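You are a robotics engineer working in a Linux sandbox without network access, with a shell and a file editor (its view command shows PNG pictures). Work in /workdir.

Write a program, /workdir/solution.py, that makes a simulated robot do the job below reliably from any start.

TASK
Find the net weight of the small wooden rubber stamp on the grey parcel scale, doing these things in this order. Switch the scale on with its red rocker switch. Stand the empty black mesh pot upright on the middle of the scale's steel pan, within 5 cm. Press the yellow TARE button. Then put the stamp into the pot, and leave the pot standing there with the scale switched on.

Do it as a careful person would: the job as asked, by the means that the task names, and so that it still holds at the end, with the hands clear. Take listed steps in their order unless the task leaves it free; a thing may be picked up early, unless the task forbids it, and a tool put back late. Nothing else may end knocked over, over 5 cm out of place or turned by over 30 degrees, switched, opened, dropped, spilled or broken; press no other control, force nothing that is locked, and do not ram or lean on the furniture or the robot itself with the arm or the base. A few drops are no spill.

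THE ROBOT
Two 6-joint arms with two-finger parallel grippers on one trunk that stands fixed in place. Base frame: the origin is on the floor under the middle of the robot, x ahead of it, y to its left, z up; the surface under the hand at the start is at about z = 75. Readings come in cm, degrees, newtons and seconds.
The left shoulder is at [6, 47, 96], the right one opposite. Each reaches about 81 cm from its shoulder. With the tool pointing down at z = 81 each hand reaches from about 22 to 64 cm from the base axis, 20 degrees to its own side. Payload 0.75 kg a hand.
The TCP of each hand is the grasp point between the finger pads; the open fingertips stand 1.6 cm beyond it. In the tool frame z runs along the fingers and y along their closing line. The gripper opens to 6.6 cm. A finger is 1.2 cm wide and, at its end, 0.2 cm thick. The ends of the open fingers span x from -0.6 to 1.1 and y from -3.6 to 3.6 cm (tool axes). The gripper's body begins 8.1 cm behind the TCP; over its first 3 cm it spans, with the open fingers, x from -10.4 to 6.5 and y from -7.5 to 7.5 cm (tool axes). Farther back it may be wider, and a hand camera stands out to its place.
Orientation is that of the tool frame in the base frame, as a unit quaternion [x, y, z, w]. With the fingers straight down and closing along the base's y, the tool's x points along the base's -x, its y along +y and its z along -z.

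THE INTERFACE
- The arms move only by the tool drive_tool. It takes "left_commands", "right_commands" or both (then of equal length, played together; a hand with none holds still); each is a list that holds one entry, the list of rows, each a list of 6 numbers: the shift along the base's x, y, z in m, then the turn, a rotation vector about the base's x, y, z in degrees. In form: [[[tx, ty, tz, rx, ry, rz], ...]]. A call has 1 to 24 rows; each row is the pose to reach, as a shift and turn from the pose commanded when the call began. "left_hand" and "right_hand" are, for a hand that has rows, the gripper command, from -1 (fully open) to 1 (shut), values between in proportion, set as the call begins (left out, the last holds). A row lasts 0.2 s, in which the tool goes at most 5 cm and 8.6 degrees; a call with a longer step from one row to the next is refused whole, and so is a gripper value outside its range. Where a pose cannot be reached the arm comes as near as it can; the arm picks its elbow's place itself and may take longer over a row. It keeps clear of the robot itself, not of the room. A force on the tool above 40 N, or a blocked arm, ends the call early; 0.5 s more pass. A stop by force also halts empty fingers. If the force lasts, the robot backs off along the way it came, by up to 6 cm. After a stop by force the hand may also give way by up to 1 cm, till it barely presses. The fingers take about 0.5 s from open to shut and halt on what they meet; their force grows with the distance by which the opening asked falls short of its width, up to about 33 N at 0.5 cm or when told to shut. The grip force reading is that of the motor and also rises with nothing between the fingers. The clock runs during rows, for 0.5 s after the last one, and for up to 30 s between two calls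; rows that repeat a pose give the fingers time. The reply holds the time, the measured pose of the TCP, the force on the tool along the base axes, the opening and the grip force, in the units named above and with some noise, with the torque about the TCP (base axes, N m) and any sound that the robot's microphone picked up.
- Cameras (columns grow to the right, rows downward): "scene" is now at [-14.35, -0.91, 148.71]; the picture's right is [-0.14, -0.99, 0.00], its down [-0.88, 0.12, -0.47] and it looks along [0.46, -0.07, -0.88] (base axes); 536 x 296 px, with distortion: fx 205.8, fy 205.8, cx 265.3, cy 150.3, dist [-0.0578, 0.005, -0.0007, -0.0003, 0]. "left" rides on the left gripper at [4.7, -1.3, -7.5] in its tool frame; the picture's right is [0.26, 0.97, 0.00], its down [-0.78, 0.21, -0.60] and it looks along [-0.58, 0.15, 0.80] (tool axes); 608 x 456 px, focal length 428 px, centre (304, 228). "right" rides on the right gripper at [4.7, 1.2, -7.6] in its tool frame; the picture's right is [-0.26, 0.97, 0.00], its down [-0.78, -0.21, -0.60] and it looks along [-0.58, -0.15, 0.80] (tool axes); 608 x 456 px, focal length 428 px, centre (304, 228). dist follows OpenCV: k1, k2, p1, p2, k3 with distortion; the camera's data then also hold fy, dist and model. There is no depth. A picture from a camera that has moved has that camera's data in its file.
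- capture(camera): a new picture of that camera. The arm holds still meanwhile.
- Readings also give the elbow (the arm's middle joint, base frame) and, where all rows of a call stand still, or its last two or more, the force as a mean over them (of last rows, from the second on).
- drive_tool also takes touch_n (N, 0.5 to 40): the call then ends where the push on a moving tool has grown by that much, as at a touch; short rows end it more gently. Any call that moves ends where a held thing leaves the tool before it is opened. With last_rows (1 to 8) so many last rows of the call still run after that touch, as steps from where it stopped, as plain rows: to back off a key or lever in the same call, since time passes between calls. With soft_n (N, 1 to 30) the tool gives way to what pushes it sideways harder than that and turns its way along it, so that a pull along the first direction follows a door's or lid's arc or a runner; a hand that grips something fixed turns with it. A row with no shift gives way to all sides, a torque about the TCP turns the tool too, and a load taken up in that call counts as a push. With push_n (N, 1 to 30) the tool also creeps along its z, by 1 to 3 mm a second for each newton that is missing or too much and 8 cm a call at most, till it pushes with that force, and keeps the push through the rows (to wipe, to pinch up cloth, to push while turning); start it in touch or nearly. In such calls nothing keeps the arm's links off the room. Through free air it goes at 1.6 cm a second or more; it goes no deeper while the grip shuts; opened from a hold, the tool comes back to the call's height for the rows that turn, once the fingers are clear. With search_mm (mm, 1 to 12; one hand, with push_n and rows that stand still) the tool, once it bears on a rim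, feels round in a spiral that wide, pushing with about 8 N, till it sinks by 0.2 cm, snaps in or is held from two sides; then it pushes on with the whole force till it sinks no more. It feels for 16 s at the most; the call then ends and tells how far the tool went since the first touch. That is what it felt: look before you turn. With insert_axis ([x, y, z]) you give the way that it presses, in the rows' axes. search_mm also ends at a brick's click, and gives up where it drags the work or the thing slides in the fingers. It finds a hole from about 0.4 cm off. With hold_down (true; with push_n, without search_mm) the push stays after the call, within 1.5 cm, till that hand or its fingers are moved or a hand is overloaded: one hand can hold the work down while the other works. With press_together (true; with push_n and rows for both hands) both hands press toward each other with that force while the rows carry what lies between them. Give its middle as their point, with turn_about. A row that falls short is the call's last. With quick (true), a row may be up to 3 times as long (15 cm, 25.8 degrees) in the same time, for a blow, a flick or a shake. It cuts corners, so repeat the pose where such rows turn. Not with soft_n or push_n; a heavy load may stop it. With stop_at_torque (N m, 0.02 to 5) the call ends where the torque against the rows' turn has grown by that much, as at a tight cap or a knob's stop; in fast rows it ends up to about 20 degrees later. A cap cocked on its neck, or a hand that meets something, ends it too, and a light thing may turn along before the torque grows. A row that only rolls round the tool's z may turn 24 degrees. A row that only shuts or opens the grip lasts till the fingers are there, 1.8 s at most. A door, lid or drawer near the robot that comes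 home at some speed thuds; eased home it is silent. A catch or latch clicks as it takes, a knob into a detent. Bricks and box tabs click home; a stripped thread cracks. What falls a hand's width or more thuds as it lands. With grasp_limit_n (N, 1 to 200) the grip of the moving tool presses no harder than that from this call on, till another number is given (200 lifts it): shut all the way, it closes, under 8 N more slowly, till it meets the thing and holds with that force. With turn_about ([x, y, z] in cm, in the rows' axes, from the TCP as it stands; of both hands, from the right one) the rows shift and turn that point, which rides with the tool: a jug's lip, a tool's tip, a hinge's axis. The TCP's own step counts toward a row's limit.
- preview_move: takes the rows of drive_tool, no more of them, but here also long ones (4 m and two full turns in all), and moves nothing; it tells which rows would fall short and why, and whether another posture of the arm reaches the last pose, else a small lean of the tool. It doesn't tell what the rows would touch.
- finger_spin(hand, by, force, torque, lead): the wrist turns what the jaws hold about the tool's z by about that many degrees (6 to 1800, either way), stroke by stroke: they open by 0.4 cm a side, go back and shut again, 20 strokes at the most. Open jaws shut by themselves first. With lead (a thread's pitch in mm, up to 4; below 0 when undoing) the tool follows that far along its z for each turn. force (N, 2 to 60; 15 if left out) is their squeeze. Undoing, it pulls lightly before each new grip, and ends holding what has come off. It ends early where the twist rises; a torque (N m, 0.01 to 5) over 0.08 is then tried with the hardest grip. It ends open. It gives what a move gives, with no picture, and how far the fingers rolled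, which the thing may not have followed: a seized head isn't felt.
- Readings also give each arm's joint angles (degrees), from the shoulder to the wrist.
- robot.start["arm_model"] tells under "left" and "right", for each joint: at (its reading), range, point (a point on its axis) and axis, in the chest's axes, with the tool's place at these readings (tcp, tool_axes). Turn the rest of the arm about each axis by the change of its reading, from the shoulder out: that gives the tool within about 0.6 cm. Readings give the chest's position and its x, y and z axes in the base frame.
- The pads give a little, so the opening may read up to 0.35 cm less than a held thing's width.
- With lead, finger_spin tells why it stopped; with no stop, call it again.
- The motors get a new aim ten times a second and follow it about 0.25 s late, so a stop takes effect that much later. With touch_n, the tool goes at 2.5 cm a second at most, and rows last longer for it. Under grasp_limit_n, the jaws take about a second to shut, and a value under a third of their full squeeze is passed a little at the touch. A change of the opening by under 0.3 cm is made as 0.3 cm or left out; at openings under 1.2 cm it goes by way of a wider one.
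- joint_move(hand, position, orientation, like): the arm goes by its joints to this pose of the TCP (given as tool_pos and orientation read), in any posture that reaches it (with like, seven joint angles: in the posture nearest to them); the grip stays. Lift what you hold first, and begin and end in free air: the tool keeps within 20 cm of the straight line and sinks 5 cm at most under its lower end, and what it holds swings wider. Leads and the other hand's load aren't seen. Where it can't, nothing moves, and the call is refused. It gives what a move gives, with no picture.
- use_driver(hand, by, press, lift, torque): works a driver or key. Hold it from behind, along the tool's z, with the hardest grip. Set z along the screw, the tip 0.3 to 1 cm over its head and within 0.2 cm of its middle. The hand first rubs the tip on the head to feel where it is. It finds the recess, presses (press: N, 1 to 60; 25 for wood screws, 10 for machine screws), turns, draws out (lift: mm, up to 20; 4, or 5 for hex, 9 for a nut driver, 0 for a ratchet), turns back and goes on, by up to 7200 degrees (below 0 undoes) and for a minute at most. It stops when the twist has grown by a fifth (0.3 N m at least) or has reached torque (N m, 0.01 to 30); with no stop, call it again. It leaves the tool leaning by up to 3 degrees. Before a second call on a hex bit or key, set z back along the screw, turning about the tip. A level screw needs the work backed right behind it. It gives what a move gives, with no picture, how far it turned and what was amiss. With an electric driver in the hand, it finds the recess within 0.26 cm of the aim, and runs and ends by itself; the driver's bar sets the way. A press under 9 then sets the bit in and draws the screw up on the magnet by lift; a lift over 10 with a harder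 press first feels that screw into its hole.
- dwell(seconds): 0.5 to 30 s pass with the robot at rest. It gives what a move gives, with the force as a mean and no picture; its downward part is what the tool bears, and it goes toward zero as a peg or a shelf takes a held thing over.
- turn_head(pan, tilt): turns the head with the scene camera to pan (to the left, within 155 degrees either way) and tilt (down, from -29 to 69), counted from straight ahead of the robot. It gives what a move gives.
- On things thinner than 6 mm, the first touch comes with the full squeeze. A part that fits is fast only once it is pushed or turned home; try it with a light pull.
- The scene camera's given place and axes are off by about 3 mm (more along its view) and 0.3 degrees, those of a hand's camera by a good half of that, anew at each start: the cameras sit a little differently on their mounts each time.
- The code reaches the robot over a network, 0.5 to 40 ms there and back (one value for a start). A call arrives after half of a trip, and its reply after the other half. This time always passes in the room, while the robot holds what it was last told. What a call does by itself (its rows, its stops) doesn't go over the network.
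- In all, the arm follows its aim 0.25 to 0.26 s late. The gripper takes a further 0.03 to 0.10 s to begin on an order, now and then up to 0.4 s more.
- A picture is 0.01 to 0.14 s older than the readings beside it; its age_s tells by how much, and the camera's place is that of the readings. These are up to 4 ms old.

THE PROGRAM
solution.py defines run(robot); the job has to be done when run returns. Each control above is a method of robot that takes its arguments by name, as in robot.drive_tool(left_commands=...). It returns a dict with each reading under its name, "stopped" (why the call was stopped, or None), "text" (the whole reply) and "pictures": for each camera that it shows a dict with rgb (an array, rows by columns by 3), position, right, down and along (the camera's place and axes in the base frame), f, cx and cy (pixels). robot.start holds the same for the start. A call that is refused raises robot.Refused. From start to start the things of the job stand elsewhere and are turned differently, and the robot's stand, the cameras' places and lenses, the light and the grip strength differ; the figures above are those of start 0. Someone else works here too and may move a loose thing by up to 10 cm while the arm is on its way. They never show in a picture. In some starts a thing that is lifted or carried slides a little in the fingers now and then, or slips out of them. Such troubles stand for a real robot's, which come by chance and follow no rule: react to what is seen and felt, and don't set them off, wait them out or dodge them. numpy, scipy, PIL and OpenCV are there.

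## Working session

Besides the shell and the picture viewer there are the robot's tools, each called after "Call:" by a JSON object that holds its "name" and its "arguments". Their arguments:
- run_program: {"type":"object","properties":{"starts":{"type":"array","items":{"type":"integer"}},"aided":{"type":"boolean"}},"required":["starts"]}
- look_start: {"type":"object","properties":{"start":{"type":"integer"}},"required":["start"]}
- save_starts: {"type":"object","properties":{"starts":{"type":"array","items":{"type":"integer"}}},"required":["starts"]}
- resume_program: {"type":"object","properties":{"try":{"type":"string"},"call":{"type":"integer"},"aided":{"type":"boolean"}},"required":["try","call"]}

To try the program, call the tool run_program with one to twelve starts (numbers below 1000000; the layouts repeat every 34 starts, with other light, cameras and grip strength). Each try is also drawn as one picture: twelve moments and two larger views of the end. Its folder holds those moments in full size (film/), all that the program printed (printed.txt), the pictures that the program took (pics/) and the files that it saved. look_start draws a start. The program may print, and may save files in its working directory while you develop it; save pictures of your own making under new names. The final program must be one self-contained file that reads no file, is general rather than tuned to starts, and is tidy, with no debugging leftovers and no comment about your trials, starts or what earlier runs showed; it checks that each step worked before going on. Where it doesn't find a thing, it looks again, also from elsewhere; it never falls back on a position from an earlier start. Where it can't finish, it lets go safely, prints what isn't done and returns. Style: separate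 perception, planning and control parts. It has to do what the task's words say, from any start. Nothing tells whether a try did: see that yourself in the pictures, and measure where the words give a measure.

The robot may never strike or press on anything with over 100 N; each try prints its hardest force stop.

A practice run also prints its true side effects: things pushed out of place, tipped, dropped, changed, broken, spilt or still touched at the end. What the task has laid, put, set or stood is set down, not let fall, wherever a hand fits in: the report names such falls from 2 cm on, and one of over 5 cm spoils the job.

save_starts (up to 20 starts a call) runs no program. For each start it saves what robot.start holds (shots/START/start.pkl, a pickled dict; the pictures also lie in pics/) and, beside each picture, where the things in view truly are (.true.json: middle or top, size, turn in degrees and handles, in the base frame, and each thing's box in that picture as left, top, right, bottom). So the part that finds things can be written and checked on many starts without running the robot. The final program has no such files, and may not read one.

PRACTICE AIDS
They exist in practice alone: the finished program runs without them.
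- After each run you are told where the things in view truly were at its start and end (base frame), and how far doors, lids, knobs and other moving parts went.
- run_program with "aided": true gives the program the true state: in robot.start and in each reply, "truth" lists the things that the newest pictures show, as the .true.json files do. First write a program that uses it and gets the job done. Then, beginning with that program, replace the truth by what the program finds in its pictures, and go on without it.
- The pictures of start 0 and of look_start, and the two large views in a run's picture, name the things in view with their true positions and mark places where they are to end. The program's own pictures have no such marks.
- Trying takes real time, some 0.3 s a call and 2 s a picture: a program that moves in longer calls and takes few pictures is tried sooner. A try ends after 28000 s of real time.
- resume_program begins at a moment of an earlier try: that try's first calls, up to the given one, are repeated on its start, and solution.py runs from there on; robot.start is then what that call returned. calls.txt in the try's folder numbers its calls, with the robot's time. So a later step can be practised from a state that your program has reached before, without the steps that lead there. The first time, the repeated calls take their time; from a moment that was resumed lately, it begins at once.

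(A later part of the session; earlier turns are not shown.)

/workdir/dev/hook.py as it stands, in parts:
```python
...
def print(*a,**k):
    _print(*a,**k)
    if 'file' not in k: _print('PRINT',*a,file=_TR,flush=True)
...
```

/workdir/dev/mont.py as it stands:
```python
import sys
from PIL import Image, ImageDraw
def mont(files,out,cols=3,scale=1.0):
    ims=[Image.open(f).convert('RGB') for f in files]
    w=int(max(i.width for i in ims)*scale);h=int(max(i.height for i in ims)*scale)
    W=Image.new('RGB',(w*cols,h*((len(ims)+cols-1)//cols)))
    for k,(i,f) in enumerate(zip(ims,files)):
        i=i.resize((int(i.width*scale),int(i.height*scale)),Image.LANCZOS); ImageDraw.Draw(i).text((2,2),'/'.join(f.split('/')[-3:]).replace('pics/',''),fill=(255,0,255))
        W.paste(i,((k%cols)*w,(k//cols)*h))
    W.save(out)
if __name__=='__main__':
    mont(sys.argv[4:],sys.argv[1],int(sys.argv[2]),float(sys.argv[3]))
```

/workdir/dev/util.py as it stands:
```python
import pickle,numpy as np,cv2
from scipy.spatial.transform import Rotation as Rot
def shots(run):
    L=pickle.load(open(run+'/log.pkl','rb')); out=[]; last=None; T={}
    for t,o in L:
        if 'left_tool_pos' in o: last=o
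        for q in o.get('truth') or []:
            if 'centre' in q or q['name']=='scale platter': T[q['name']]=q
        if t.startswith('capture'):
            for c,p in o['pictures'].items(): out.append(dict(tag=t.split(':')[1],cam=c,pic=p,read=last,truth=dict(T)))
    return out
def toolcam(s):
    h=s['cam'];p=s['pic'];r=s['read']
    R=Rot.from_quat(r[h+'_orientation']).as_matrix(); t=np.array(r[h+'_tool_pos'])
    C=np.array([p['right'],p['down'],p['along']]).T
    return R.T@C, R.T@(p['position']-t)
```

View /workdir/runs/011_start3/film.png

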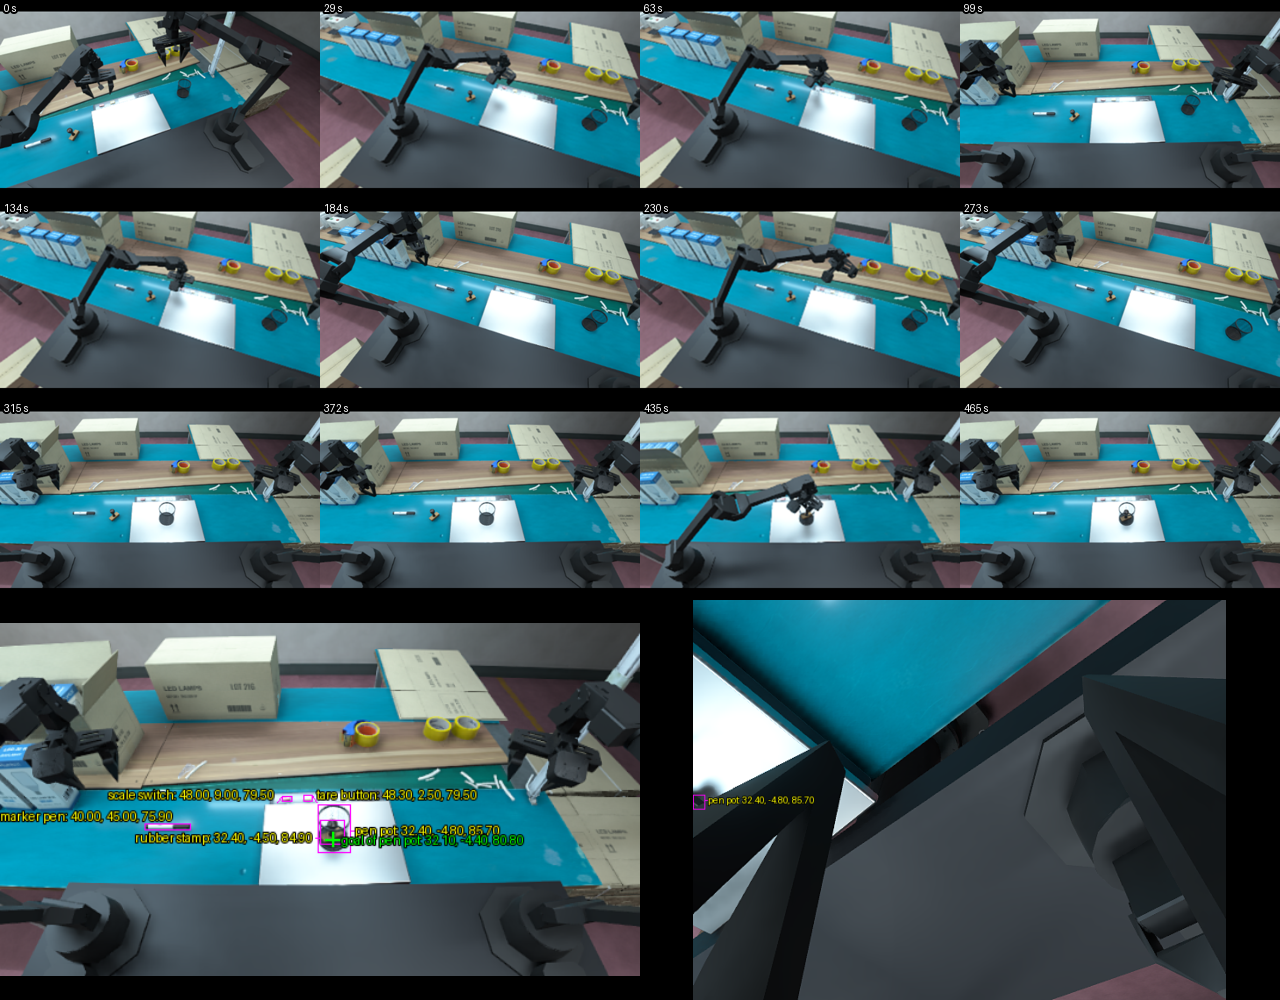

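```bash
cd /workdir && grep -v '^   scene' runs/011_start2/trace.txt | cut -c1-200 | awk '/LOCATED stamp/{f=1} f' | sed -n 1,110p
```

```text
LOCATED stamp [55.12 32.34 75.  ] lean 0 yaw 55 true [55.3, 32.8, 78.7] 0 59.0
 #28 t=51.2 r n=20 d=[ 8.41 17.81 -8.74]  -> [36.65, -26.77, 96.74] F [-9.2, -6.5, -1.1] op 6.6 0.0 e100 
 #29 t=52.4 r n=3 d=[ 0.1  -0.07 -2.64]  -> [36.93, -26.54, 94.74] F [0.1, 1.1, 6.7] op 6.6 0.0 e102 
fit004_foot find_close #30 score 0.91 rim 1.00/0.61 foot 0.78/0.80 p [ 39.63 -28.6   75.31] lean 1.8 true [40.1, -28.9, 79.9] tilt 0
   -> p [ 40.09 -29.01  75.43] correction [-1.22 -1.37  0.  ] tilt 12 q [ 31.  11. 103.   5.  56. 157.]
 #31 t=54.7 r n=7 d=[-0.01 -0.08 -5.69]  -> [36.97, -26.68, 88.86] F [1.4, 1.6, 6.4] op 6.6 0.0 e108 
fit005_foot find_close #32 score 0.85 rim 1.00/0.50 foot 0.64/0.64 p [ 40.2  -29.15  75.32] lean 0.7 true [40.1, -28.9, 79.9] tilt 0
   -> p [ 40.09 -29.03  75.27] correction [-0.7  -0.88 -0.  ] tilt 12 q [ 30.  16. 108.   9.  45. 153.]
 #33 t=57.1 r n=8 d=[-0.21  0.11 -5.15]  -> [36.75, -26.59, 83.76] F [3.3, 0.2, 5.9] op 6.6 0.0 e112 
 #34 t=58.7 r n=5 d=[ 0.35 -0.14  0.11]  -> [36.72, -26.82, 83.59] F [-11.3, -4.8, 0.9] op 6.6 0.0 e112 
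 #35 t=60.2 r n=5 d=[0.24 0.32 0.29]  -> [36.95, -26.75, 83.82] F [-8.7, -6.7, -0.7] op 6.6 0.1 e111 
 #36 t=61.7 r n=5 d=[0.24 0.07 0.07]  -> [37.1, -26.57, 83.92] F [-9.7, -4.6, 3.4] op 6.6 0.1 e111 
fit006_foot find_close #37 score 0.88 rim 1.00/0.37 foot 0.73/0.59 p [ 40.1  -29.12  75.16] lean 0.3 true [40.1, -28.9, 79.9] tilt 0
   -> p [ 40.15 -29.13  75.18] correction [-0.71 -1.18 -0.  ] tilt 12 q [ 30.  23. 111.   9.  36. 152.]
 #38 t=63.5 r n=5 d=[-0.22 -0.25 -0.26]  -> [37.17, -26.73, 83.73] F [-6.9, -2.5, 1.5] op 6.6 0.0 e111 
 #39 t=65.1 r n=3 d=[0. 0. 0.] g=1.00 -> [37.18, -26.71, 83.74] F [-2.7, 0.3, 3.8] op 0.25 33.3 e111 
 #40 t=67.0 r n=7 d=[0.39 0.22 9.3 ]  -> [37.49, -26.56, 91.71] F [0.6, -0.5, -10.2] op 0.22 33.0 e104 
fit007_foot find_held #41 score 0.49 rim 1.00/0.09 foot 0.61/0.33 p [ 41.   -28.47  82.53] lean 4.0 true [40.7, -28.4, 87.8] tilt 3
   HELD [-1.21  3.98  9.1 ] moved [0.63 0.14 0.76] turned [-0.92  4.16 -0.79]
 #42 t=71.7 r n=20 d=[-0.98 26.92 -0.42]  -> [36.86, 0.13, 92.28] F [1.9, 1.5, 3.5] op 0.21 33.1 e44 
fit008_foot find_held #43 score 0.41 rim 0.96/0.10 foot 0.40/0.35 p [40.67 -0.53 82.43] lean 1.8 true [40.5, 0.1, 87.9] tilt 2
SETBACK the pot doesn't sit well in the fingers
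PRINT Setback: the pot doesn't sit well in the fingers.
 #44 t=73.1 l n=3 d=[0. 0. 0.] g=-0.99 -> [29.01, 43.89, 106.53] F [11.3, -2.7, 3.4] op 6.57 0.0 e101 
 #45 t=74.2 l n=3 d=[0. 0. 0.] g=-1.00 -> [29.01, 43.89, 106.53] F [11.3, -2.2, 4.0] op 6.57 0.1 e101 
 #46 t=78.7 r n=20 d=[  0.33 -27.33   1.3 ]  -> [37.01, -26.77, 92.99] F [12.9, 7.8, -0.9] op 0.21 32.7 e101 
 #47 t=80.5 r n=6 d=[-0.17  0.11 -7.  ]  -> [36.84, -26.81, 87.15] F [1.4, -0.1, 5.1] op 0.21 32.4 e107 
fit009_foot find_held #48 score 0.40 rim 0.96/0.10 foot 0.36/0.36 p [ 39.73 -29.08  77.12] lean 1.0 true [39.9, -28.6, 82.3] tilt 2
SETBACK the pot doesn't sit well in the fingers
 #49 t=81.8 r n=3 d=[-0.21 -0.14 -0.52]  -> [36.66, -26.92, 86.6] F [1.7, 1.3, 5.4] op 0.21 33.1 e108 
 #50 t=82.9 r n=3 d=[-0.19 -0.1  -0.55]  -> [36.51, -27.04, 86.01] F [1.6, 0.3, 5.1] op 0.21 32.6 e108 
 #51 t=84.0 r n=3 d=[-0.16 -0.11 -0.59]  -> [36.44, -27.11, 85.42] F [2.4, 1.0, 5.2] op 0.21 33.7 e108 
 #52 t=85.2 r n=3 d=[-0.09 -0.04 -0.59]  -> [36.36, -27.15, 84.86] F [1.7, 0.6, 5.6] op 0.21 33.1 e109 
 #53 t=86.3 r n=3 d=[-0.06 -0.05 -0.56]  -> [36.34, -26.99, 84.69] F [0.3, 0.4, 11.8] op 0.22 32.6 e109 
 #54 t=87.4 r n=3 d=[ 0.03  0.03 -0.24]  -> [36.41, -26.96, 84.65] F [1.2, 2.1, 18.8] op 0.22 33.0 e109 
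 #55 t=88.5 r n=3 d=[-0.01  0.   -0.25]  -> [36.5, -26.9, 84.63] F [-0.6, 0.9, 21.9] op 0.22 33.6 e109 
 #56 t=89.7 r n=3 d=[-0.   -0.   -0.25]  -> [36.6, -26.85, 84.61] F [0.8, -0.8, 26.8] op 0.22 32.8 e109 
 #57 t=90.8 r n=3 d=[ 0.02  0.02 -0.27]  -> [36.75, -26.76, 84.62] F [-1.0, -1.8, 30.7] op 0.22 33.2 e109 
 #58 t=93.0 r n=3 d=[0. 0. 0.] g=0.75 -> [36.75, -26.75, 84.62] F [2.2, -0.6, 0.4] op 0.83 0.1 e109 
 #59 t=94.5 r n=5 d=[0.43 0.25 7.37]  -> [36.37, -26.9, 89.24] F [0.5, 0.6, -9.6] op 0.83 0.1 e105 
 #60 t=96.8 r n=3 d=[0. 0. 0.] g=-1.00 -> [36.37, -26.9, 89.24] F [3.7, 2.5, 1.8] op 6.59 0.1 e105 
 #61 t=98.0 r n=3 d=[0. 0. 0.] g=-1.00 -> [36.37, -26.91, 89.24] F [4.2, 2.1, 1.6] op 6.59 0.0 e105 
 #62 t=99.7 r n=6 d=[-0.13 -0.08  7.78]  -> [36.47, -26.94, 97.1] F [0.2, 1.3, -8.8] op 6.59 0.1 e97 
 #63 t=100.8 r n=3 d=[0. 0. 0.] g=-1.00 -> [36.47, -26.94, 97.1] F [0.4, 1.1, -8.3] op 6.59 0.1 e97 
 #64 t=103.0 r n=8 d=[ -7.81 -17.38   7.52]  -> [29.04, -43.87, 105.75] F [10.8, 1.1, 4.1] op 6.59 0.2 e103 
LOCATED scale [40.32 -0.96 80.75] lean 0 yaw 174 true [40.5, -0.7, 80.8] None 174.0
LOCATED pot [ 39.7  -28.84  75.01] lean 0 yaw 0 true [39.7, -28.6, 79.9] 0 -25.0
LOCATED stamp [55.09 32.33 75.  ] lean 0 yaw 64 true [55.3, 32.8, 78.7] 0 59.0
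 #67 t=105.9 r n=8 d=[ 7.79 17.79 -9.07]  -> [36.38, -27.0, 96.66] F [-9.8, -6.3, -1.7] op 6.59 0.0 e100 
 #68 t=107.1 r n=3 d=[-0.09  0.36 -2.41]  -> [36.67, -26.46, 94.68] F [1.8, 0.4, 6.7] op 6.59 0.1 e103 
fit010_foot find_close #69 score 0.95 rim 1.00/0.60 foot 0.88/0.79 p [ 39.66 -28.55  75.41] lean 0.5 true [39.7, -28.6, 79.9] tilt 0
   -> p [ 39.69 -28.7   75.43] correction [-1.16 -1.26  0.  ] tilt 12 q [ 31.  10. 103.   7.  56. 155.]
 #70 t=109.4 r n=7 d=[-0.15  0.13 -5.66]  -> [36.38, -26.16, 89.05] F [2.3, 0.7, 7.1] op 6.59 0.0 e109 
 #71 t=110.9 r n=5 d=[ 0.32 -0.09  0.11]  -> [36.38, -26.26, 88.79] F [-10.9, -5.1, -1.6] op 6.59 0.1 e109 
 #72 t=112.4 r n=5 d=[0.37 0.03 1.17]  -> [36.61, -26.34, 88.91] F [-2.0, 0.1, -9.1] op 6.59 0.0 e108 
fit011_foot find_close #73 score 0.89 rim 1.00/0.51 foot 0.72/0.64 p [ 39.76 -28.79  75.31] lean 0.2 true [39.7, -28.6, 79.9] tilt 0
   -> p [ 39.72 -28.75  75.29] correction [-0.98 -1.1   0.  ] tilt 12 q [ 31.  16. 108.   9.  45. 153.]
 #74 t=114.9 r n=8 d=[-0.53 -0.14 -6.37]  -> [36.48, -26.22, 83.89] F [2.9, 0.1, 6.3] op 6.59 0.1 e112 
 #75 t=116.5 r n=5 d=[ 0.39 -0.01  0.2 ]  -> [36.51, -26.27, 83.83] F [-5.3, -3.3, 5.1] op 6.59 0.1 e112 
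 #76 t=118.0 r n=5 d=[ 0.25 -0.02  0.49]  -> [36.67, -26.43, 83.82] F [-2.6, -1.9, 0.1] op 6.59 0.1 e112 
fit012_foot find_close #77 score 0.90 rim 1.00/0.36 foot 0.78/0.58 p [ 39.78 -28.87  75.19] lean 0.4 true [39.7, -28.6, 79.9] tilt 0
   -> p [ 39.77 -28.82  75.17] correction [-0.63 -1.06 -0.  ] tilt 12 q [ 31.  22. 112.  10.  35. 151.]
 #78 t=119.9 r n=3 d=[0. 0. 0.] g=1.00 -> [36.8, -26.44, 83.88] F [-4.3, -2.7, -1.1] op 0.33 32.7 e112 
 #79 t=121.8 r n=7 d=[ 0.05 -0.03  8.7 ]  -> [36.73, -26.44, 91.62] F [0.7, 1.2, -10.6] op 0.25 33.1 e106 
fit013_foot find_held #80 score 0.42 rim 0.89/0.10 foot 0.46/0.35 p [ 40.03 -28.4   82.25] lean 2.8 true [39.9, -28.2, 87.5] tilt 4
SETBACK the pot doesn't sit well in the fingers
PRINT Setback: the pot doesn't sit well in the fingers.
 #81 t=123.2 l n=3 d=[0. 0. 0.] g=-0.99 -> [29.0, 43.89, 106.52] F [11.3, -1.4, 4.0] op 6.57 0.1 e101 
 #82 t=124.3 l n=3 d=[0. 0. 0.] g=-1.00 -> [29.0, 43.89, 106.52] F [10.6, -2.5, 3.6] op 6.57 0.0 e101 
 #83 t=125.8 r n=5 d=[-0.53  0.05 -6.68]  -> [36.56, -26.19, 86.5] F [2.1, 0.5, 5.3] op 0.23 33.3 e110 
fit014_foot find_held #84 score 0.40 rim 0.89/0.09 foot 0.48/0.33 p [ 39.69 -28.18  77.94] lean 2.5 true [39.7, -27.8, 82.5] tilt 4
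SETBACK the pot doesn't sit well in the fingers
 #85 t=127.2 r n=3 d=[-0.08 -0.06 -0.36]  -> [36.58, -26.2, 86.13] F [1.9, 0.6, 5.3] op 0.23 32.8 e111 
 #86 t=128.3 r n=3 d=[ 0.01 -0.   -0.37]  -> [36.52, -26.19, 85.77] F [1.9, 1.6, 5.8] op 0.23 33.1 e111 
 #87 t=129.4 r n=3 d=[-0.05 -0.02 -0.36]  -> [36.5, -26.23, 85.33] F [0.2, 1.7, 5.3] op 0.23 32.9 e111 
 #88 t=130.5 r n=3 d=[-0.05 -0.01 -0.44]  -> [36.42, -26.31, 84.89] F [2.8, 1.7, 5.9] op 0.23 32.9 e112 
 #89 t=131.7 r n=3 d=[-0.13 -0.07 -0.45]  -> [36.31, -26.33, 84.46] F [1.9, 1.3, 5.2] op 0.23 33.1 e112 
 #90 t=132.8 r n=3 d=[-0.07 -0.06 -0.43]  -> [36.35, -26.34, 84.21] F [0.5, 1.8, 9.8] op 0.23 33.3 e113 
 #91 t=133.9 r n=3 d=[ 0.01  0.02 -0.28]  -> [36.38, -26.2, 84.1] F [1.1, 2.3, 12.1] op 0.25 33.2 e113 
 #92 t=135.0 r n=3 d=[ 0.04  0.04 -0.24]  -> [36.45, -26.09, 83.99] F [-0.4, 1.7, 13.0] op 0.25 32.8 e113 
 #93 t=136.2 r n=3 d=[-0.01  0.02 -0.25]  -> [36.54, -26.02, 83.92] F [-0.7, 1.8, 15.8] op 0.25 32.5 e113 
 #94 t=137.3 r n=3 d=[ 0.01  0.01 -0.24]  -> [36.6, -25.98, 83.87] F [1.1, 0.6, 18.2] op 0.26 32.9 e113 
 #95 t=138.4 r n=3 d=[-0.   -0.   -0.25]  -> [36.67, -25.93, 83.82] F [-1.3, 0.5, 22.0] op 0.27 32.7 e113 
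 #96 t=140.6 r n=3 d=[0. 0. 0.] g=0.74 -> [36.67, -25.94, 83.82] F [2.0, 0.2, 0.9] op 0.94 0.1 e113 
 #97 t=142.1 r n=5 d=[0.44 0.29 7.37]  -> [36.42, -26.3, 88.83] F [-0.8, -0.1, -9.3] op 0.94 0.0 e109 
 #98 t=144.4 r n=3 d=[0. 0. 0.] g=-1.00 -> [36.4, -26.29, 88.82] F [-0.7, -1.3, 0.4] op 6.6 0.0 e109 
 #99 t=145.6 r n=3 d=[0. 0. 0.] g=-1.00 -> [36.4, -26.29, 88.82] F [-0.4, -1.9, 0.3] op 6.6 0.0 e109 
 #100 t=147.3 r n=6 d=[-0.13 -0.09  8.2 ]  -> [36.46, -26.21, 96.78] F [-0.4, 0.6, -10.0] op 6.6 0.0 e101 
 #101 t=148.4 r n=3 d=[0. 0. 0.] g=-1.00 -> [36.46, -26.21, 96.78] F [0.8, 0.9, -9.8] op 6.6 0.1 e101 
 #102 t=150.7 r n=9 d=[ -7.66 -18.21   7.89]  -> [28.87, -44.21, 105.5] F [2.0, 2.0, -9.3] op 6.6 0.0 e103 
LOCATED scale [40.32 -0.96 80.75] lean 0 yaw 174 true [40.5, -0.7, 80.8] None 174.0
LOCATED pot [ 39.55 -27.97  75.01] lean 0 yaw 1 true [39.6, -27.8, 79.9] 0 -24.0
LOCATED stamp [55.12 32.34 75.  ] lean 0 yaw 55 true [55.3, 32.8, 78.7] 0 59.0
 #105 t=153.9 r n=9 d=[ 7.76 18.9  -8.84]  -> [36.48, -25.81, 97.01] F [-9.5, -6.9, -1.2] op 6.6 0.0 e99 
 #106 t=155.1 r n=3 d=[-0.3   0.01 -2.71]  -> [36.58, -25.54, 94.73] F [1.8, 0.2, 6.5] op 6.6 0.0 e102 
fit015_foot find_close #107 score 0.90 rim 1.00/0.62 foot 0.75/0.80 p [ 39.5  -27.67  75.41] lean 0.6 true [39.6, -27.8, 79.9] tilt 0
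   -> p [ 39.6  -27.85  75.45] correction [-1.17 -1.37  0.  ] tilt 12 q [ 32.  11. 102.   6.  56. 156.]
 #108 t=157.4 r n=7 d=[-0.09 -0.23 -5.77]  -> [36.26, -25.62, 88.89] F [-0.1, 1.5, 6.7] op 6.6 0.0 e108 
fit016_foot find_close #109 score 0.85 rim 1.00/0.49 foot 0.63/0.62 p [ 39.71 -28.02  75.29] lean 0.7 true [39.6, -27.8, 79.9] tilt 0
   -> p [ 39.6  -27.9   75.24] correction [-0.67 -0.91  0.  ] tilt 12 q [ 32.  16. 108.   9.  45. 153.]
 #110 t=160.0 r n=8 d=[-0.22  0.06 -5.31]  -> [36.17, -25.72, 83.71] F [2.0, 0.5, 7.2] op 6.6 0.0 e112 
 #111 t=161.5 r n=5 d=[0.29 0.14 0.13]  -> [36.2, -25.83, 83.5] F [-10.2, -6.6, 0.8] op 6.6 0.1 e111 
 #112 t=163.0 r n=5 d=[0.59 0.45 1.3 ]  -> [36.43, -25.57, 83.65] F [0.4, -1.7, -6.8] op 6.6 0.0 e111 
fit017_foot find_close #113 score 0.90 rim 1.00/0.36 foot 0.78/0.57 p [ 39.63 -28.    75.15] lean 0.2 true [39.6, -27.8, 79.9] tilt 0
   -> p [ 39.67 -27.99  75.16] correction [-0.61 -1.12 -0.  ] tilt 12 q [ 32.  23. 111.   9.  35. 152.]
 #114 t=165.0 r n=5 d=[ 0.2  -0.29  0.11]  -> [36.58, -25.65, 83.7] F [-0.3, 0.4, -7.9] op 6.6 0.1 e111 
 #115 t=166.5 r n=3 d=[0. 0. 0.] g=1.00 -> [36.67, -25.7, 83.73] F [-1.9, -2.0, -2.6] op 0.33 33.2 e111 
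 #116 t=168.4 r n=7 d=[-0.11 -0.12  8.11]  -> [36.86, -25.49, 91.73] F [0.4, 0.4, -10.9] op 0.31 32.8 e104 
fit018_foot find_held #117 score 0.46 rim 1.00/0.09 foot 0.57/0.33 p [ 40.01 -27.4   83.24] lean 2.3 true [39.9, -27.4, 87.9] tilt 0
   HELD [-1.4   3.67  8.38] moved [ 0.46 -0.18  0.04] turned [ 0.95  2.31 -0.46]
```

```bash
cd /workdir && python3 dev/mont.py m0.png 3 0.8 runs/011_start2/fit00[678]_foot.jpg runs/011_start2/fit01[38]_foot.jpg runs/011_start2/fit020_foot.jpg; grep -h 'find_held' runs/011*/trace.txt | cut -c1-170
```

```text
fit007_foot find_held #61 score 0.80 rim 0.73/0.32 foot 0.88/0.44 p [ 56.77 -30.11  82.63] lean 0.6 true [56.4, -29.4, 88.2] tilt 1
fit008_foot find_held #64 score 0.64 rim 0.59/0.31 foot 0.69/0.51 p [55.65  4.05 83.84] lean 11.5 true [54.5, 4.4, 89.3] tilt 11
fit009_foot find_held #70 score 0.61 rim 0.50/0.31 foot 0.74/0.52 p [54.64  3.49 82.45] lean 9.6 true [53.2, 4.3, 87.7] tilt 8
fit013_foot find_held #104 score 0.59 rim 0.33/0.28 foot 0.84/0.42 p [53.86  4.73 82.33] lean 1.9 true [53.9, 4.7, 86.8] tilt 1
fit014_foot find_held #107 score 0.57 rim 0.97/0.31 foot 0.03/0.32 p [55.55  4.27 83.51] lean 9.1 true [57.0, 4.0, 87.9] tilt 2
fit015_foot find_held #112 score 0.89 rim 0.92/0.32 foot 0.87/0.44 p [57.99  3.37 81.77] lean 7.7 true [57.4, 3.6, 86.7] tilt 7
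fit022_knob find_held #164 score 0.84 block 0.98/0.84 knob 0.69/0.65 p [43.81 42.02 83.06] lean 0.2 true [44.2, 41.7, 86.8] tilt 0
fit023_knob find_held #168 score 0.86 block 0.94/0.82 knob 0.79/0.65 p [54.65  6.01 92.9 ] lean 0.6 true [54.8, 5.8, 96.4] tilt 2
fit025_knob find_held #174 score 0.76 block 0.84/0.79 knob 0.69/0.68 p [57.61  4.4  92.31] lean 2.4 true [57.8, 4.0, 95.8] tilt 2
fit027_knob find_held #179 score 0.73 block 0.89/0.77 knob 0.58/0.69 p [43.2  42.14 78.09] lean 2.7 true [43.7, 41.6, 81.8] tilt 2
fit028_knob find_held #181 score 0.77 block 0.95/0.77 knob 0.60/0.69 p [43.62 42.16 76.48] lean 0.7 true [44.0, 41.4, 80.3] tilt 3
fit033_knob find_held #218 score 0.86 block 0.94/0.23 knob 0.81/0.65 p [44.61 42.45 82.78] lean 0.9 true [44.2, 41.9, 86.1] tilt 1
fit034_knob find_held #222 score 0.77 block 0.80/0.22 knob 0.76/0.64 p [54.58  5.99 93.2 ] lean 2.8 true [54.6, 6.0, 96.2] tilt 3
fit036_knob find_held #231 score 0.70 block 0.73/0.21 knob 0.69/0.64 p [57.82  4.45 91.91] lean 1.3 true [57.9, 4.0, 95.0] tilt 3
fit038_knob find_held #237 score 0.62 block 0.48/0.30 knob 0.73/0.72 p [58.07  3.76 91.86] lean 1.7 true [58.3, 3.7, 95.5] tilt 1
fit041_knob find_held #243 score 0.63 block 0.46/0.32 knob 0.76/0.71 p [58.01  3.68 89.68] lean 2.3 true [58.2, 3.8, 93.4] tilt 2
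fit007_foot find_held #50 score 0.64 rim 0.23/0.11 foot 1.00/0.42 p [ 34.44 -32.61  83.16] lean 4.0 true [34.4, -32.8, 87.9] tilt 0
fit008_foot find_held #57 score 0.57 rim 0.25/0.11 foot 0.88/0.44 p [56.73  1.14 84.03] lean 8.6 true [56.4, 0.5, 88.3] tilt 3
fit009_foot find_held #59 score 0.63 rim 0.37/0.10 foot 0.95/0.43 p [56.39  0.55 82.48] lean 6.0 true [56.3, 0.0, 86.6] tilt 2
fit016_knob find_held #112 score 0.91 block 1.00/0.32 knob 0.84/0.65 p [41.89 27.25 83.04] lean 0.1 true [42.0, 27.3, 86.5] tilt 0
fit017_knob find_held #116 score 0.87 block 1.00/0.32 knob 0.76/0.65 p [54.01  2.   93.2 ] lean 1.0 true [54.0, 2.0, 96.6] tilt 1
fit019_knob find_held #120 score 0.87 block 0.96/0.32 knob 0.80/0.66 p [56.35  0.36 92.  ] lean 0.7 true [56.5, 0.4, 95.4] tilt 5
fit021_knob find_held #123 score 0.86 block 1.00/0.30 knob 0.75/0.66 p [56.53  0.16 92.1 ] lean 0.2 true [56.6, 0.3, 95.5] tilt 5
fit024_knob find_held #133 score 0.77 block 0.71/0.34 knob 0.82/0.64 p [55.68  1.37 88.83] lean 14.4 true [56.6, 1.0, 92.2] tilt 22
fit007_foot find_held #41 score 0.49 rim 1.00/0.09 foot 0.61/0.33 p [ 41.   -28.47  82.53] lean 4.0 true [40.7, -28.4, 87.8] tilt 3
fit008_foot find_held #43 score 0.41 rim 0.96/0.10 foot 0.40/0.35 p [40.67 -0.53 82.43] lean 1.8 true [40.5, 0.1, 87.9] tilt 2
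fit009_foot find_held #48 score 0.40 rim 0.96/0.10 foot 0.36/0.36 p [ 39.73 -29.08  77.12] lean 1.0 true [39.9, -28.6, 82.3] tilt 2
fit013_foot find_held #80 score 0.42 rim 0.89/0.10 foot 0.46/0.35 p [ 40.03 -28.4   82.25] lean 2.8 true [39.9, -28.2, 87.5] tilt 4
fit014_foot find_held #84 score 0.40 rim 0.89/0.09 foot 0.48/0.33 p [ 39.69 -28.18  77.94] lean 2.5 true [39.7, -27.8, 82.5] tilt 4
fit018_foot find_held #117 score 0.46 rim 1.00/0.09 foot 0.57/0.33 p [ 40.01 -27.4   83.24] lean 2.3 true [39.9, -27.4, 87.9] tilt 0
fit019_foot find_held #119 score 0.56 rim 0.96/0.09 foot 0.81/0.33 p [40.22 -0.56 83.09] lean 0.4 true [40.1, -0.2, 87.6] tilt 2
fit020_foot find_held #121 score 0.55 rim 1.00/0.09 foot 0.74/0.33 p [40.42 -0.46 81.81] lean 1.5 true [40.3, -0.1, 86.8] tilt 2
fit027_knob find_held #172 score 0.87 block 0.94/0.72 knob 0.80/0.67 p [55.44 33.42 82.69] lean 0.7 true [55.3, 33.1, 86.3] tilt 1
fit028_knob find_held #176 score 0.81 block 0.88/0.68 knob 0.73/0.65 p [37.77  2.97 92.62] lean 2.3 true [37.6, 2.1, 96.1] tilt 2
fit030_knob find_held #181 score 0.84 block 0.88/0.68 knob 0.80/0.67 p [40.67  0.96 91.82] lean 0.4 true [40.3, 0.1, 95.3] tilt 2
fit032_knob find_held #186 score 0.83 block 0.88/0.68 knob 0.78/0.65 p [40.66  0.81 91.76] lean 0.1 true [40.3, 0.0, 95.3] tilt 3
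fit035_knob find_held #192 score 0.84 block 0.88/0.68 knob 0.80/0.65 p [40.57  0.81 88.82] lean 0.7 true [40.3, 0.0, 92.3] tilt 2
fit017_foot find_held #183 score 0.49 rim 0.43/0.08 foot 1.00/0.29 p [ 39.02 -45.91  83.19] lean 5.3 true [38.8, -45.7, 87.7] tilt 6
fit018_foot find_held #185 score 0.48 rim 0.68/0.07 foot 0.89/0.29 p [31.97 -4.1  83.14] lean 0.9 true [32.4, -5.1, 87.5] tilt 6
fit019_foot find_held #187 score 0.58 rim 1.00/0.07 foot 1.00/0.30 p [31.77 -4.17 81.6 ] lean 3.8 true [32.3, -4.8, 86.4] tilt 7
fit026_knob find_held #243 score 0.85 block 0.94/0.70 knob 0.76/0.64 p [37.73 25.88 83.33] lean 0.3 true [37.8, 25.8, 86.8] tilt 1
fit027_knob find_held #247 score 0.73 block 0.75/0.71 knob 0.72/0.64 p [30.35 -1.11 92.58] lean 0.9 true [30.6, -1.1, 96.0] tilt 2
fit029_knob find_held #253 score 0.77 block 0.72/0.70 knob 0.82/0.64 p [32.9  -4.69 92.35] lean 0.2 true [32.8, -4.7, 95.7] tilt 2
fit031_knob find_held #260 score 0.71 block 0.73/0.71 knob 0.70/0.64 p [32.24 -4.86 92.08] lean 0.3 true [32.4, -4.9, 95.5] tilt 3
fit034_knob find_held #265 score 0.68 block 0.72/0.70 knob 0.64/0.64 p [32.17 -4.85 88.8 ] lean 0.5 true [32.3, -4.8, 92.2] tilt 2
```

View /workdir/m0.png

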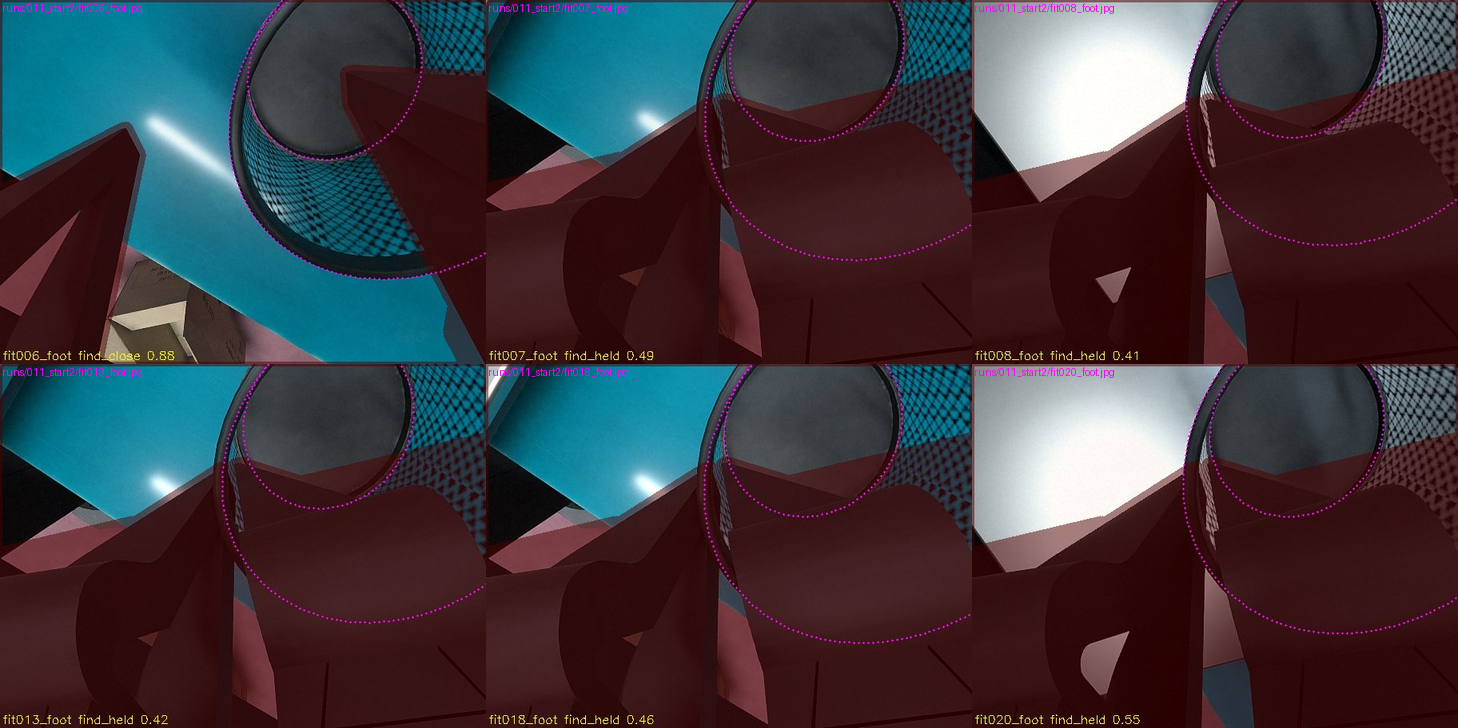

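```bash
cd /workdir && grep -v '^   scene' runs/011_start15/trace.txt | cut -c1-190 | awk '/fit016/{f=1} f' | sed -n 1,70p; echo; grep -v '^   scene' runs/011_start12/trace.txt | sed 's/stops so far.*//' | cut -c1-190 | awk '/fit023/{f=1} f' | sed -n 1,22p
```

```text
fit016_knob find_held #112 score 0.91 block 1.00/0.32 knob 0.84/0.65 p [41.89 27.25 83.04] lean 0.1 true [42.0, 27.3, 86.5] tilt 0
   HELD [-3.57 -0.03  5.61] moved [ 0.02  0.07 -0.03] turned [-0.14  0.31  0.22]
 #113 t=195.3 l n=13 d=[  6.86 -20.72  -1.12]  -> [48.68, 7.48, 89.45] F [-11.7, 11.1, 1.1] op 2.62 33.2 e78 
 #114 t=197.2 l n=7 d=[-0.15 -0.03 10.7 ]  -> [48.72, 7.18, 97.65] F [0.6, -0.7, -7.9] op 2.62 32.9 e69 
 #115 t=199.0 l n=6 d=[ 4.65 -4.55 -0.18]  -> [53.53, 2.68, 99.78] F [-19.2, 15.3, -5.0] op 2.62 32.9 e44 
fit017_knob find_held #116 score 0.87 block 1.00/0.32 knob 0.76/0.65 p [54.01  2.   93.2 ] lean 1.0 true [54.0, 2.0, 96.6] tilt 1
   HELD [-3.53  0.    5.61] moved [0.04 0.03 0.01] turned [ 0.01  0.34 -0.32]
fit018_foot find_close #117 score 0.98 rim 1.00/0.42 foot 0.90/0.12 p [56.75  0.23 81.33] lean 1.5 true [56.5, 0.1, 85.9] tilt 1
   -> p [56.37  0.54 81.23] correction [ 2.37 -0.36 -0.03] tilt 38 q [ -39.   48.   44.  -15.   50. -158.]
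 #118 t=203.0 l n=15 d=[ 2.71 -1.38 -0.98]  -> [56.11, 1.08, 99.05] F [-3.6, 1.9, 3.6] op 2.62 33.2 e29 
 #119 t=205.0 l n=7 d=[-0.33 -0.11  0.35]  -> [55.94, 1.04, 98.65] F [10.0, -6.5, 5.1] op 2.62 33.4 e29 
fit019_knob find_held #120 score 0.87 block 0.96/0.32 knob 0.80/0.66 p [56.35  0.36 92.  ] lean 0.7 true [56.5, 0.4, 95.4] tilt 5
   HELD [-3.52  0.03  5.69] moved [0.02 0.03 0.08] turned [-0.16  0.6   0.36]
fit020_foot find_close #121 score 1.00 rim 1.00/0.37 foot 1.00/0.30 p [56.06  0.62 81.34] lean 2.5 true [56.5, 0.1, 85.9] tilt 1
   -> p [56.69  0.19 81.37] correction [ 0.96 -2.44  0.02] tilt 41 q [ -38.   58.   30.  -18.   56. -153.]
 #122 t=208.0 l n=10 d=[ 0.36 -0.42 -0.5 ]  -> [56.17, 0.74, 98.82] F [-8.8, 10.0, 0.8] op 2.62 33.2 e19 
fit021_knob find_held #123 score 0.86 block 1.00/0.30 knob 0.75/0.66 p [56.53  0.16 92.1 ] lean 0.2 true [56.6, 0.3, 95.5] tilt 5
   HELD [-3.56  0.06  5.74] moved [-0.05  0.03  0.04] turned [-0.25  0.11 -0.23]
fit022_foot find_close #124 score 1.00 rim 1.00/0.39 foot 1.00/0.27 p [56.75  0.2  81.32] lean 0.1 true [56.5, 0.1, 85.9] tilt 1
   -> p [56.71  0.17 81.32] correction [ 0.89 -2.33  0.02] tilt 38 q [ -39.   62.   19.  -13.   64. -162.]
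LOWERING gap 1.7 lean 6 tilt 38->32 z 90.37
 #125 t=213.1 l n=19 d=[ 0.02  0.07 -2.3 ]  -> [56.16, 0.63, 95.19] F [-2.3, 1.1, -3.0] op 2.56 33.2 e27 
 #126 t=214.6 l n=5 d=[0.21 0.18 1.39]  -> [56.2, 0.57, 95.91] F [1.9, -2.3, -3.7] op 2.56 32.7 e25 
 #127 t=216.6 l n=7 d=[ 0.13  0.18 -1.09]  -> [56.38, 0.69, 95.07] F [18.4, -15.3, 3.0] op 2.56 33.2 e27 
 #128 t=218.3 l n=6 d=[-0.06  0.05  1.3 ]  -> [56.25, 0.86, 95.6] F [-6.5, 4.9, -8.1] op 2.56 32.8 e26 
 #129 t=220.2 l n=7 d=[-0.14 -0.28 -0.9 ]  -> [56.5, 0.78, 95.34] F [21.0, -16.2, 4.2] op 2.56 32.8 e27 
 #130 t=221.8 l n=5 d=[-0.1  -0.08  1.35]  -> [56.45, 0.71, 96.22] F [-7.0, 5.8, -7.2] op 2.56 33.2 e25 
 #131 t=223.7 l n=7 d=[-0.12  0.02 -1.39]  -> [56.25, 0.72, 95.35] F [20.0, -16.2, 3.4] op 2.56 33.0 e26 
fit023_foot find_close #132 score 0.93 rim 1.00/0.43 foot 0.77/0.27 p [56.98  1.74 81.26] lean 0.3 true [56.9, 1.7, 85.8] tilt 1
   -> p [56.94  1.67 81.25] correction [ 0.6  -2.19  0.02] tilt 37 q [ -39.   62.   26.  -13.   57. -161.]
fit024_knob find_held #133 score 0.77 block 0.71/0.34 knob 0.82/0.64 p [55.68  1.37 88.83] lean 14.4 true [56.6, 1.0, 92.2] tilt 22
   HELD [-4.63  0.13  4.67] moved [-1.07  0.07 -1.07] turned [ -1.34 -13.94   0.07]
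LOWERING gap 1.3 lean 18 tilt 38->34 z 89.94
 #134 t=229.4 l n=22 d=[ 1.56  0.35 -5.17]  -> [57.35, 0.82, 91.85] F [-24.3, 18.0, -2.5] op 2.56 33.3 e18 
 #135 t=231.3 l n=7 d=[ 0.25 -0.05 -0.54]  -> [57.76, 0.71, 91.8] F [2.0, -1.8, 6.0] op 2.56 32.9 e13 
 #136 t=233.2 l n=7 d=[-0.31 -0.06  0.02]  -> [57.51, 1.0, 89.68] F [26.7, -19.6, 3.2] op 2.56 32.7 e17 
 #137 t=235.3 l n=7 d=[ 0.07 -0.21  2.53]  -> [57.57, 0.89, 91.67] F [0.1, 1.4, -4.7] op 2.56 33.2 e13 
 #138 t=236.8 l n=5 d=[-0.06  0.02 -1.26]  -> [57.59, 0.87, 91.0] F [14.5, -11.6, -0.2] op 2.56 33.1 e14 
 #139 t=238.3 l n=5 d=[ 0.   -0.   -0.68]  -> [57.55, 0.84, 90.76] F [-10.5, 9.0, -3.8] op 2.56 33.1 e15 
 #140 t=239.8 l n=5 d=[-0.03  0.   -0.54]  -> [57.39, 0.79, 89.74] F [26.0, -21.0, 3.5] op 2.56 32.8 e17 
 #141 t=241.4 l n=5 d=[-0.01 -0.02 -0.29]  -> [57.41, 0.83, 89.87] F [-10.4, 9.3, -2.7] op 2.56 32.7 e17 
 #142 t=242.9 l n=5 d=[-0.01 -0.01 -0.26]  -> [57.43, 0.79, 89.76] F [18.0, -14.7, 5.2] op 2.56 33.1 e18 
 #143 t=244.4 l n=5 d=[ 0.02 -0.04 -0.12]  -> [57.42, 0.75, 89.79] F [24.1, -19.5, 6.6] op 2.56 32.9 e20 
 #144 t=246.4 l n=3 d=[0. 0. 0.] g=0.04 -> [57.54, 0.84, 89.99] F [-2.8, 1.3, -0.9] op 3.17 0.0 e20 
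 #145 t=247.9 l n=5 d=[-0.61  0.74  7.97]  -> [56.89, 1.28, 95.56] F [0.4, -0.6, -7.6] op 3.17 0.1 e11 
 #146 t=249.2 l n=3 d=[0. 0. 0.] g=-1.00 -> [56.99, 1.35, 95.98] F [7.7, -6.3, -3.0] op 6.56 0.0 e10 
 #147 t=254.3 l n=22 d=[-4.09 -0.78  3.89]  -> [53.09, 0.43, 100.15] F [22.0, -19.9, 3.2] op 6.56 0.0 e44 
fit025_foot find_close #148 score 0.78 rim 0.84/0.87 foot 0.69/1.00 p [56.93  1.77 81.39] lean 1.5 true [56.8, 2.0, 85.8] tilt 1
   -> p [56.69  2.19 81.38] correction [ 1.87 -1.48 -0.  ] tilt 42 q [ -44.   49.   44.   -2.   46. -161.]
WOOD 0.3878246916056564
 #149 t=257.4 l n=10 d=[-12.34  -3.71  -3.3 ]  -> [40.98, -3.34, 97.32] F [16.0, -20.5, 0.4] op 6.56 0.0 e46 
 #150 t=258.9 l n=5 d=[-0.15  0.02 -6.97]  -> [40.52, -2.87, 92.68] F [4.5, -4.8, 4.0] op 6.56 0.0 e55 
fit026_display find_close #151 score 1.00 pan 1.00/0.21 rocker 0.00/0.00 tare 1.00/0.42 display 1.00/1.00 p [58.76  0.67 80.94] lean 0.5 true [58.8, -0.3, 81.0] tilt None
   -> p [58.81  0.58 80.99] correction [ 1.42 -1.72  0.  ] tilt 27 q [ -55.   47.   55.   -2.   51. -161.]
LCD '35' shown 1.00
 #152 t=261.2 l n=4 d=[0.01 0.07 6.09]  -> [40.44, -2.88, 96.21] F [0.3, 0.0, -7.9] op 6.56 0.0 e50 
 #153 t=265.4 l n=18 d=[-11.74  47.25   7.86]  -> [28.98, 44.03, 106.86] F [11.9, -2.0, 4.6] op 6.56 0.0 e101 
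LOCATED scale [59.01 -0.78 80.78] lean 0 yaw -76 true [58.8, -0.3, 81.0] None -77.0
LOCATED pot [57.31  1.62 80.77] lean 0 yaw -1 true [56.8, 2.0, 85.8] 1 91.0
PRINT The stamp's net weight is 35 g.
cpu 23

fit023_knob find_held #168 score 0.86 block 0.94/0.82 knob 0.79/0.65 p [54.65  6.01 92.9 ] lean 0.6 true [54.8, 5.8, 96.4] tilt 2
   HELD [-3.41 -0.01  5.98] moved [-0.05 -0.03  0.03] turned [-0.07 -0.01 -0.  ]
fit024_foot find_close #169 score 0.98 rim 1.00/0.58 foot 0.90/0.13 p [57.72  3.84 81.33] lean 1.4 true [58.2, 3.7, 85.9] tilt 1
   -> p [57.69  4.3  81.27] correction [ 3.67  0.67 -0.04] tilt 36 q [-43.  44.  51.  13.  49. 156.]
 #170 t=282.9 l n=15 d=[ 3.15 -1.88 -0.76]  -> [57.11, 4.32, 99.41] F [4.0, -4.7, 7.2] op 2.58 32.8 e35  
 #171 t=284.5 l n=5 d=[-0.17  0.2  -0.61]  -> [57.02, 4.5, 98.59] F [4.5, -6.4, 5.3] op 2.58 33.0 e36  
 #172 t=286.0 l n=5 d=[-0.06  0.    1.43]  -> [56.89, 4.6, 98.75] F [-12.3, 10.5, -6.7] op 2.58 32.7 e35  
 #173 t=287.9 l n=7 d=[ 0.05 -0.11 -0.21]  -> [56.97, 4.57, 99.11] F [-9.8, 8.1, -2.2] op 2.58 32.6 e35  
fit025_knob find_held #174 score 0.76 block 0.84/0.79 knob 0.69/0.68 p [57.61  4.4  92.31] lean 2.4 true [57.8, 4.0, 95.8] tilt 2
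   HELD [-3.42  0.01  5.92] moved [-0.    0.02 -0.06] turned [ 1.07 -1.72  0.62]
fit026_foot find_close #175 score 0.55 rim 1.00/0.22 foot 1.00/0.06 p [57.46  4.34 81.37] lean 2.4 true [58.2, 3.7, 85.9] tilt 1
SETBACK the pot isn't where it was seen
PRINT Setback: the pot isn't where it was seen.
 #176 t=293.9 l n=24 d=[-8.54 30.87  1.06]  -> [48.73, 35.19, 100.34] F [13.9, -5.7, 0.9] op 2.58 32.5 e103  
 #177 t=295.8 l n=7 d=[-5.81  6.7  -0.  ]  -> [42.93, 41.98, 100.88] F [12.5, -3.6, -0.9] op 2.58 32.3 e116  
 #178 t=298.6 l n=11 d=[  0.13  -0.45 -16.56]  -> [42.64, 41.78, 84.85] F [-8.4, 5.1, 4.4] op 2.58 32.7 e124  
fit027_knob find_held #179 score 0.73 block 0.89/0.77 knob 0.58/0.69 p [43.2  42.14 78.09] lean 2.7 true [43.7, 41.6, 81.8] tilt 2
   HELD [-3.68  0.02  5.71] moved [-0.26  0.   -0.21] turned [-0.21 -3.37  0.15]
 #180 t=300.6 l n=6 d=[ 0.3  -0.31 -1.53]  -> [42.79, 41.52, 83.17] F [-9.8, 6.6, 4.5] op 2.58 32.5 e122  
fit028_knob find_held #181 score 0.77 block 0.95/0.77 knob 0.60/0.69 p [43.62 42.16 76.48] lean 0.7 true [44.0, 41.4, 80.3] tilt 3
   HELD [-3.64  0.01  5.71] moved [ 0.03 -0.   -0.  ] turned [-0.02  0.04 -0.09]
 #182 t=302.0 l n=3 d=[-0.13  0.07 -0.45]  -> [42.75, 41.57, 82.81] F [-7.3, 3.0, 5.4] op 2.58 32.3 e122  
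```

```bash
cd /workdir && python3 dev/mont.py m0.png 3 0.8 runs/011_start15/fit02[2345]_*.jpg runs/011_start12/fit02[46]_foot.jpg
```

```text
(no output)
```

View /workdir/m0.png

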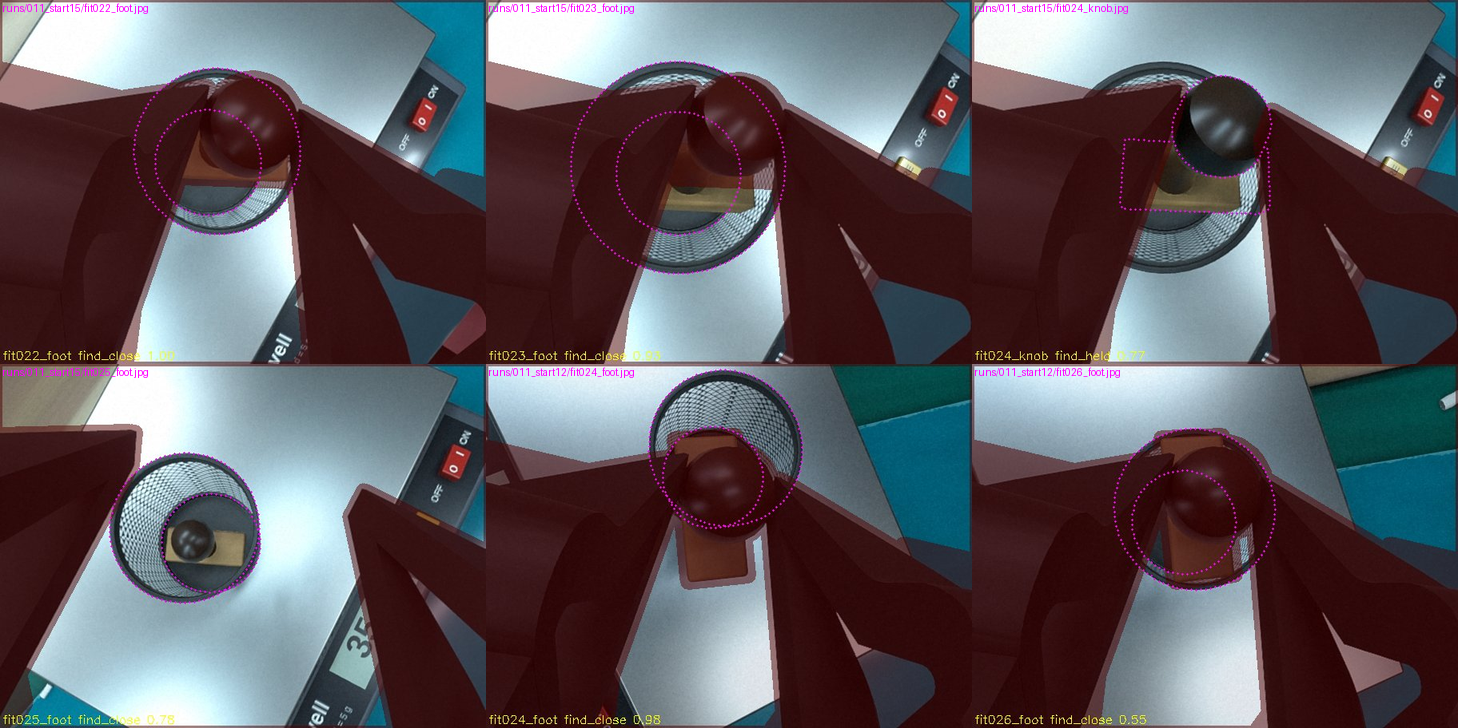

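```bash
cd /workdir && cat > dev/c17.py <<'E'
from lib import *
import sys
L=pickle.load(open(sys.argv[1]+'/calls.pkl','rb'))
for n in map(int,sys.argv[2:]):
    name,k,o=L[n-1]; h='left' if 'left_commands' in k else 'right'
    print(n,L[n-2][2][h+'_joint angles'],'->',o[h+'_joint angles'])
    for r in k[h+'_commands'][0]: print('  ',np.array(r[:3])*100,np.array(r[3:]))
E
cd dev && python3 c17.py ../runs/011_start15 122 125; grep -n "122\|125" ../runs/011_start15/calls.txt | head
```

```text
71:71 125.2 s capture
122:122 208.0 s drive_tool
125:125 213.1 s drive_toolTraceback (most recent call last):
  File "/workdir/dev/c17.py", line 6, in <module>
    print(n,L[n-2][2][h+'_joint angles'],'->',o[h+'_joint angles'])
            ~~~~~~~~~^^^^^^^^^^^^^^^^^^^
KeyError: 'left_joint angles'
```

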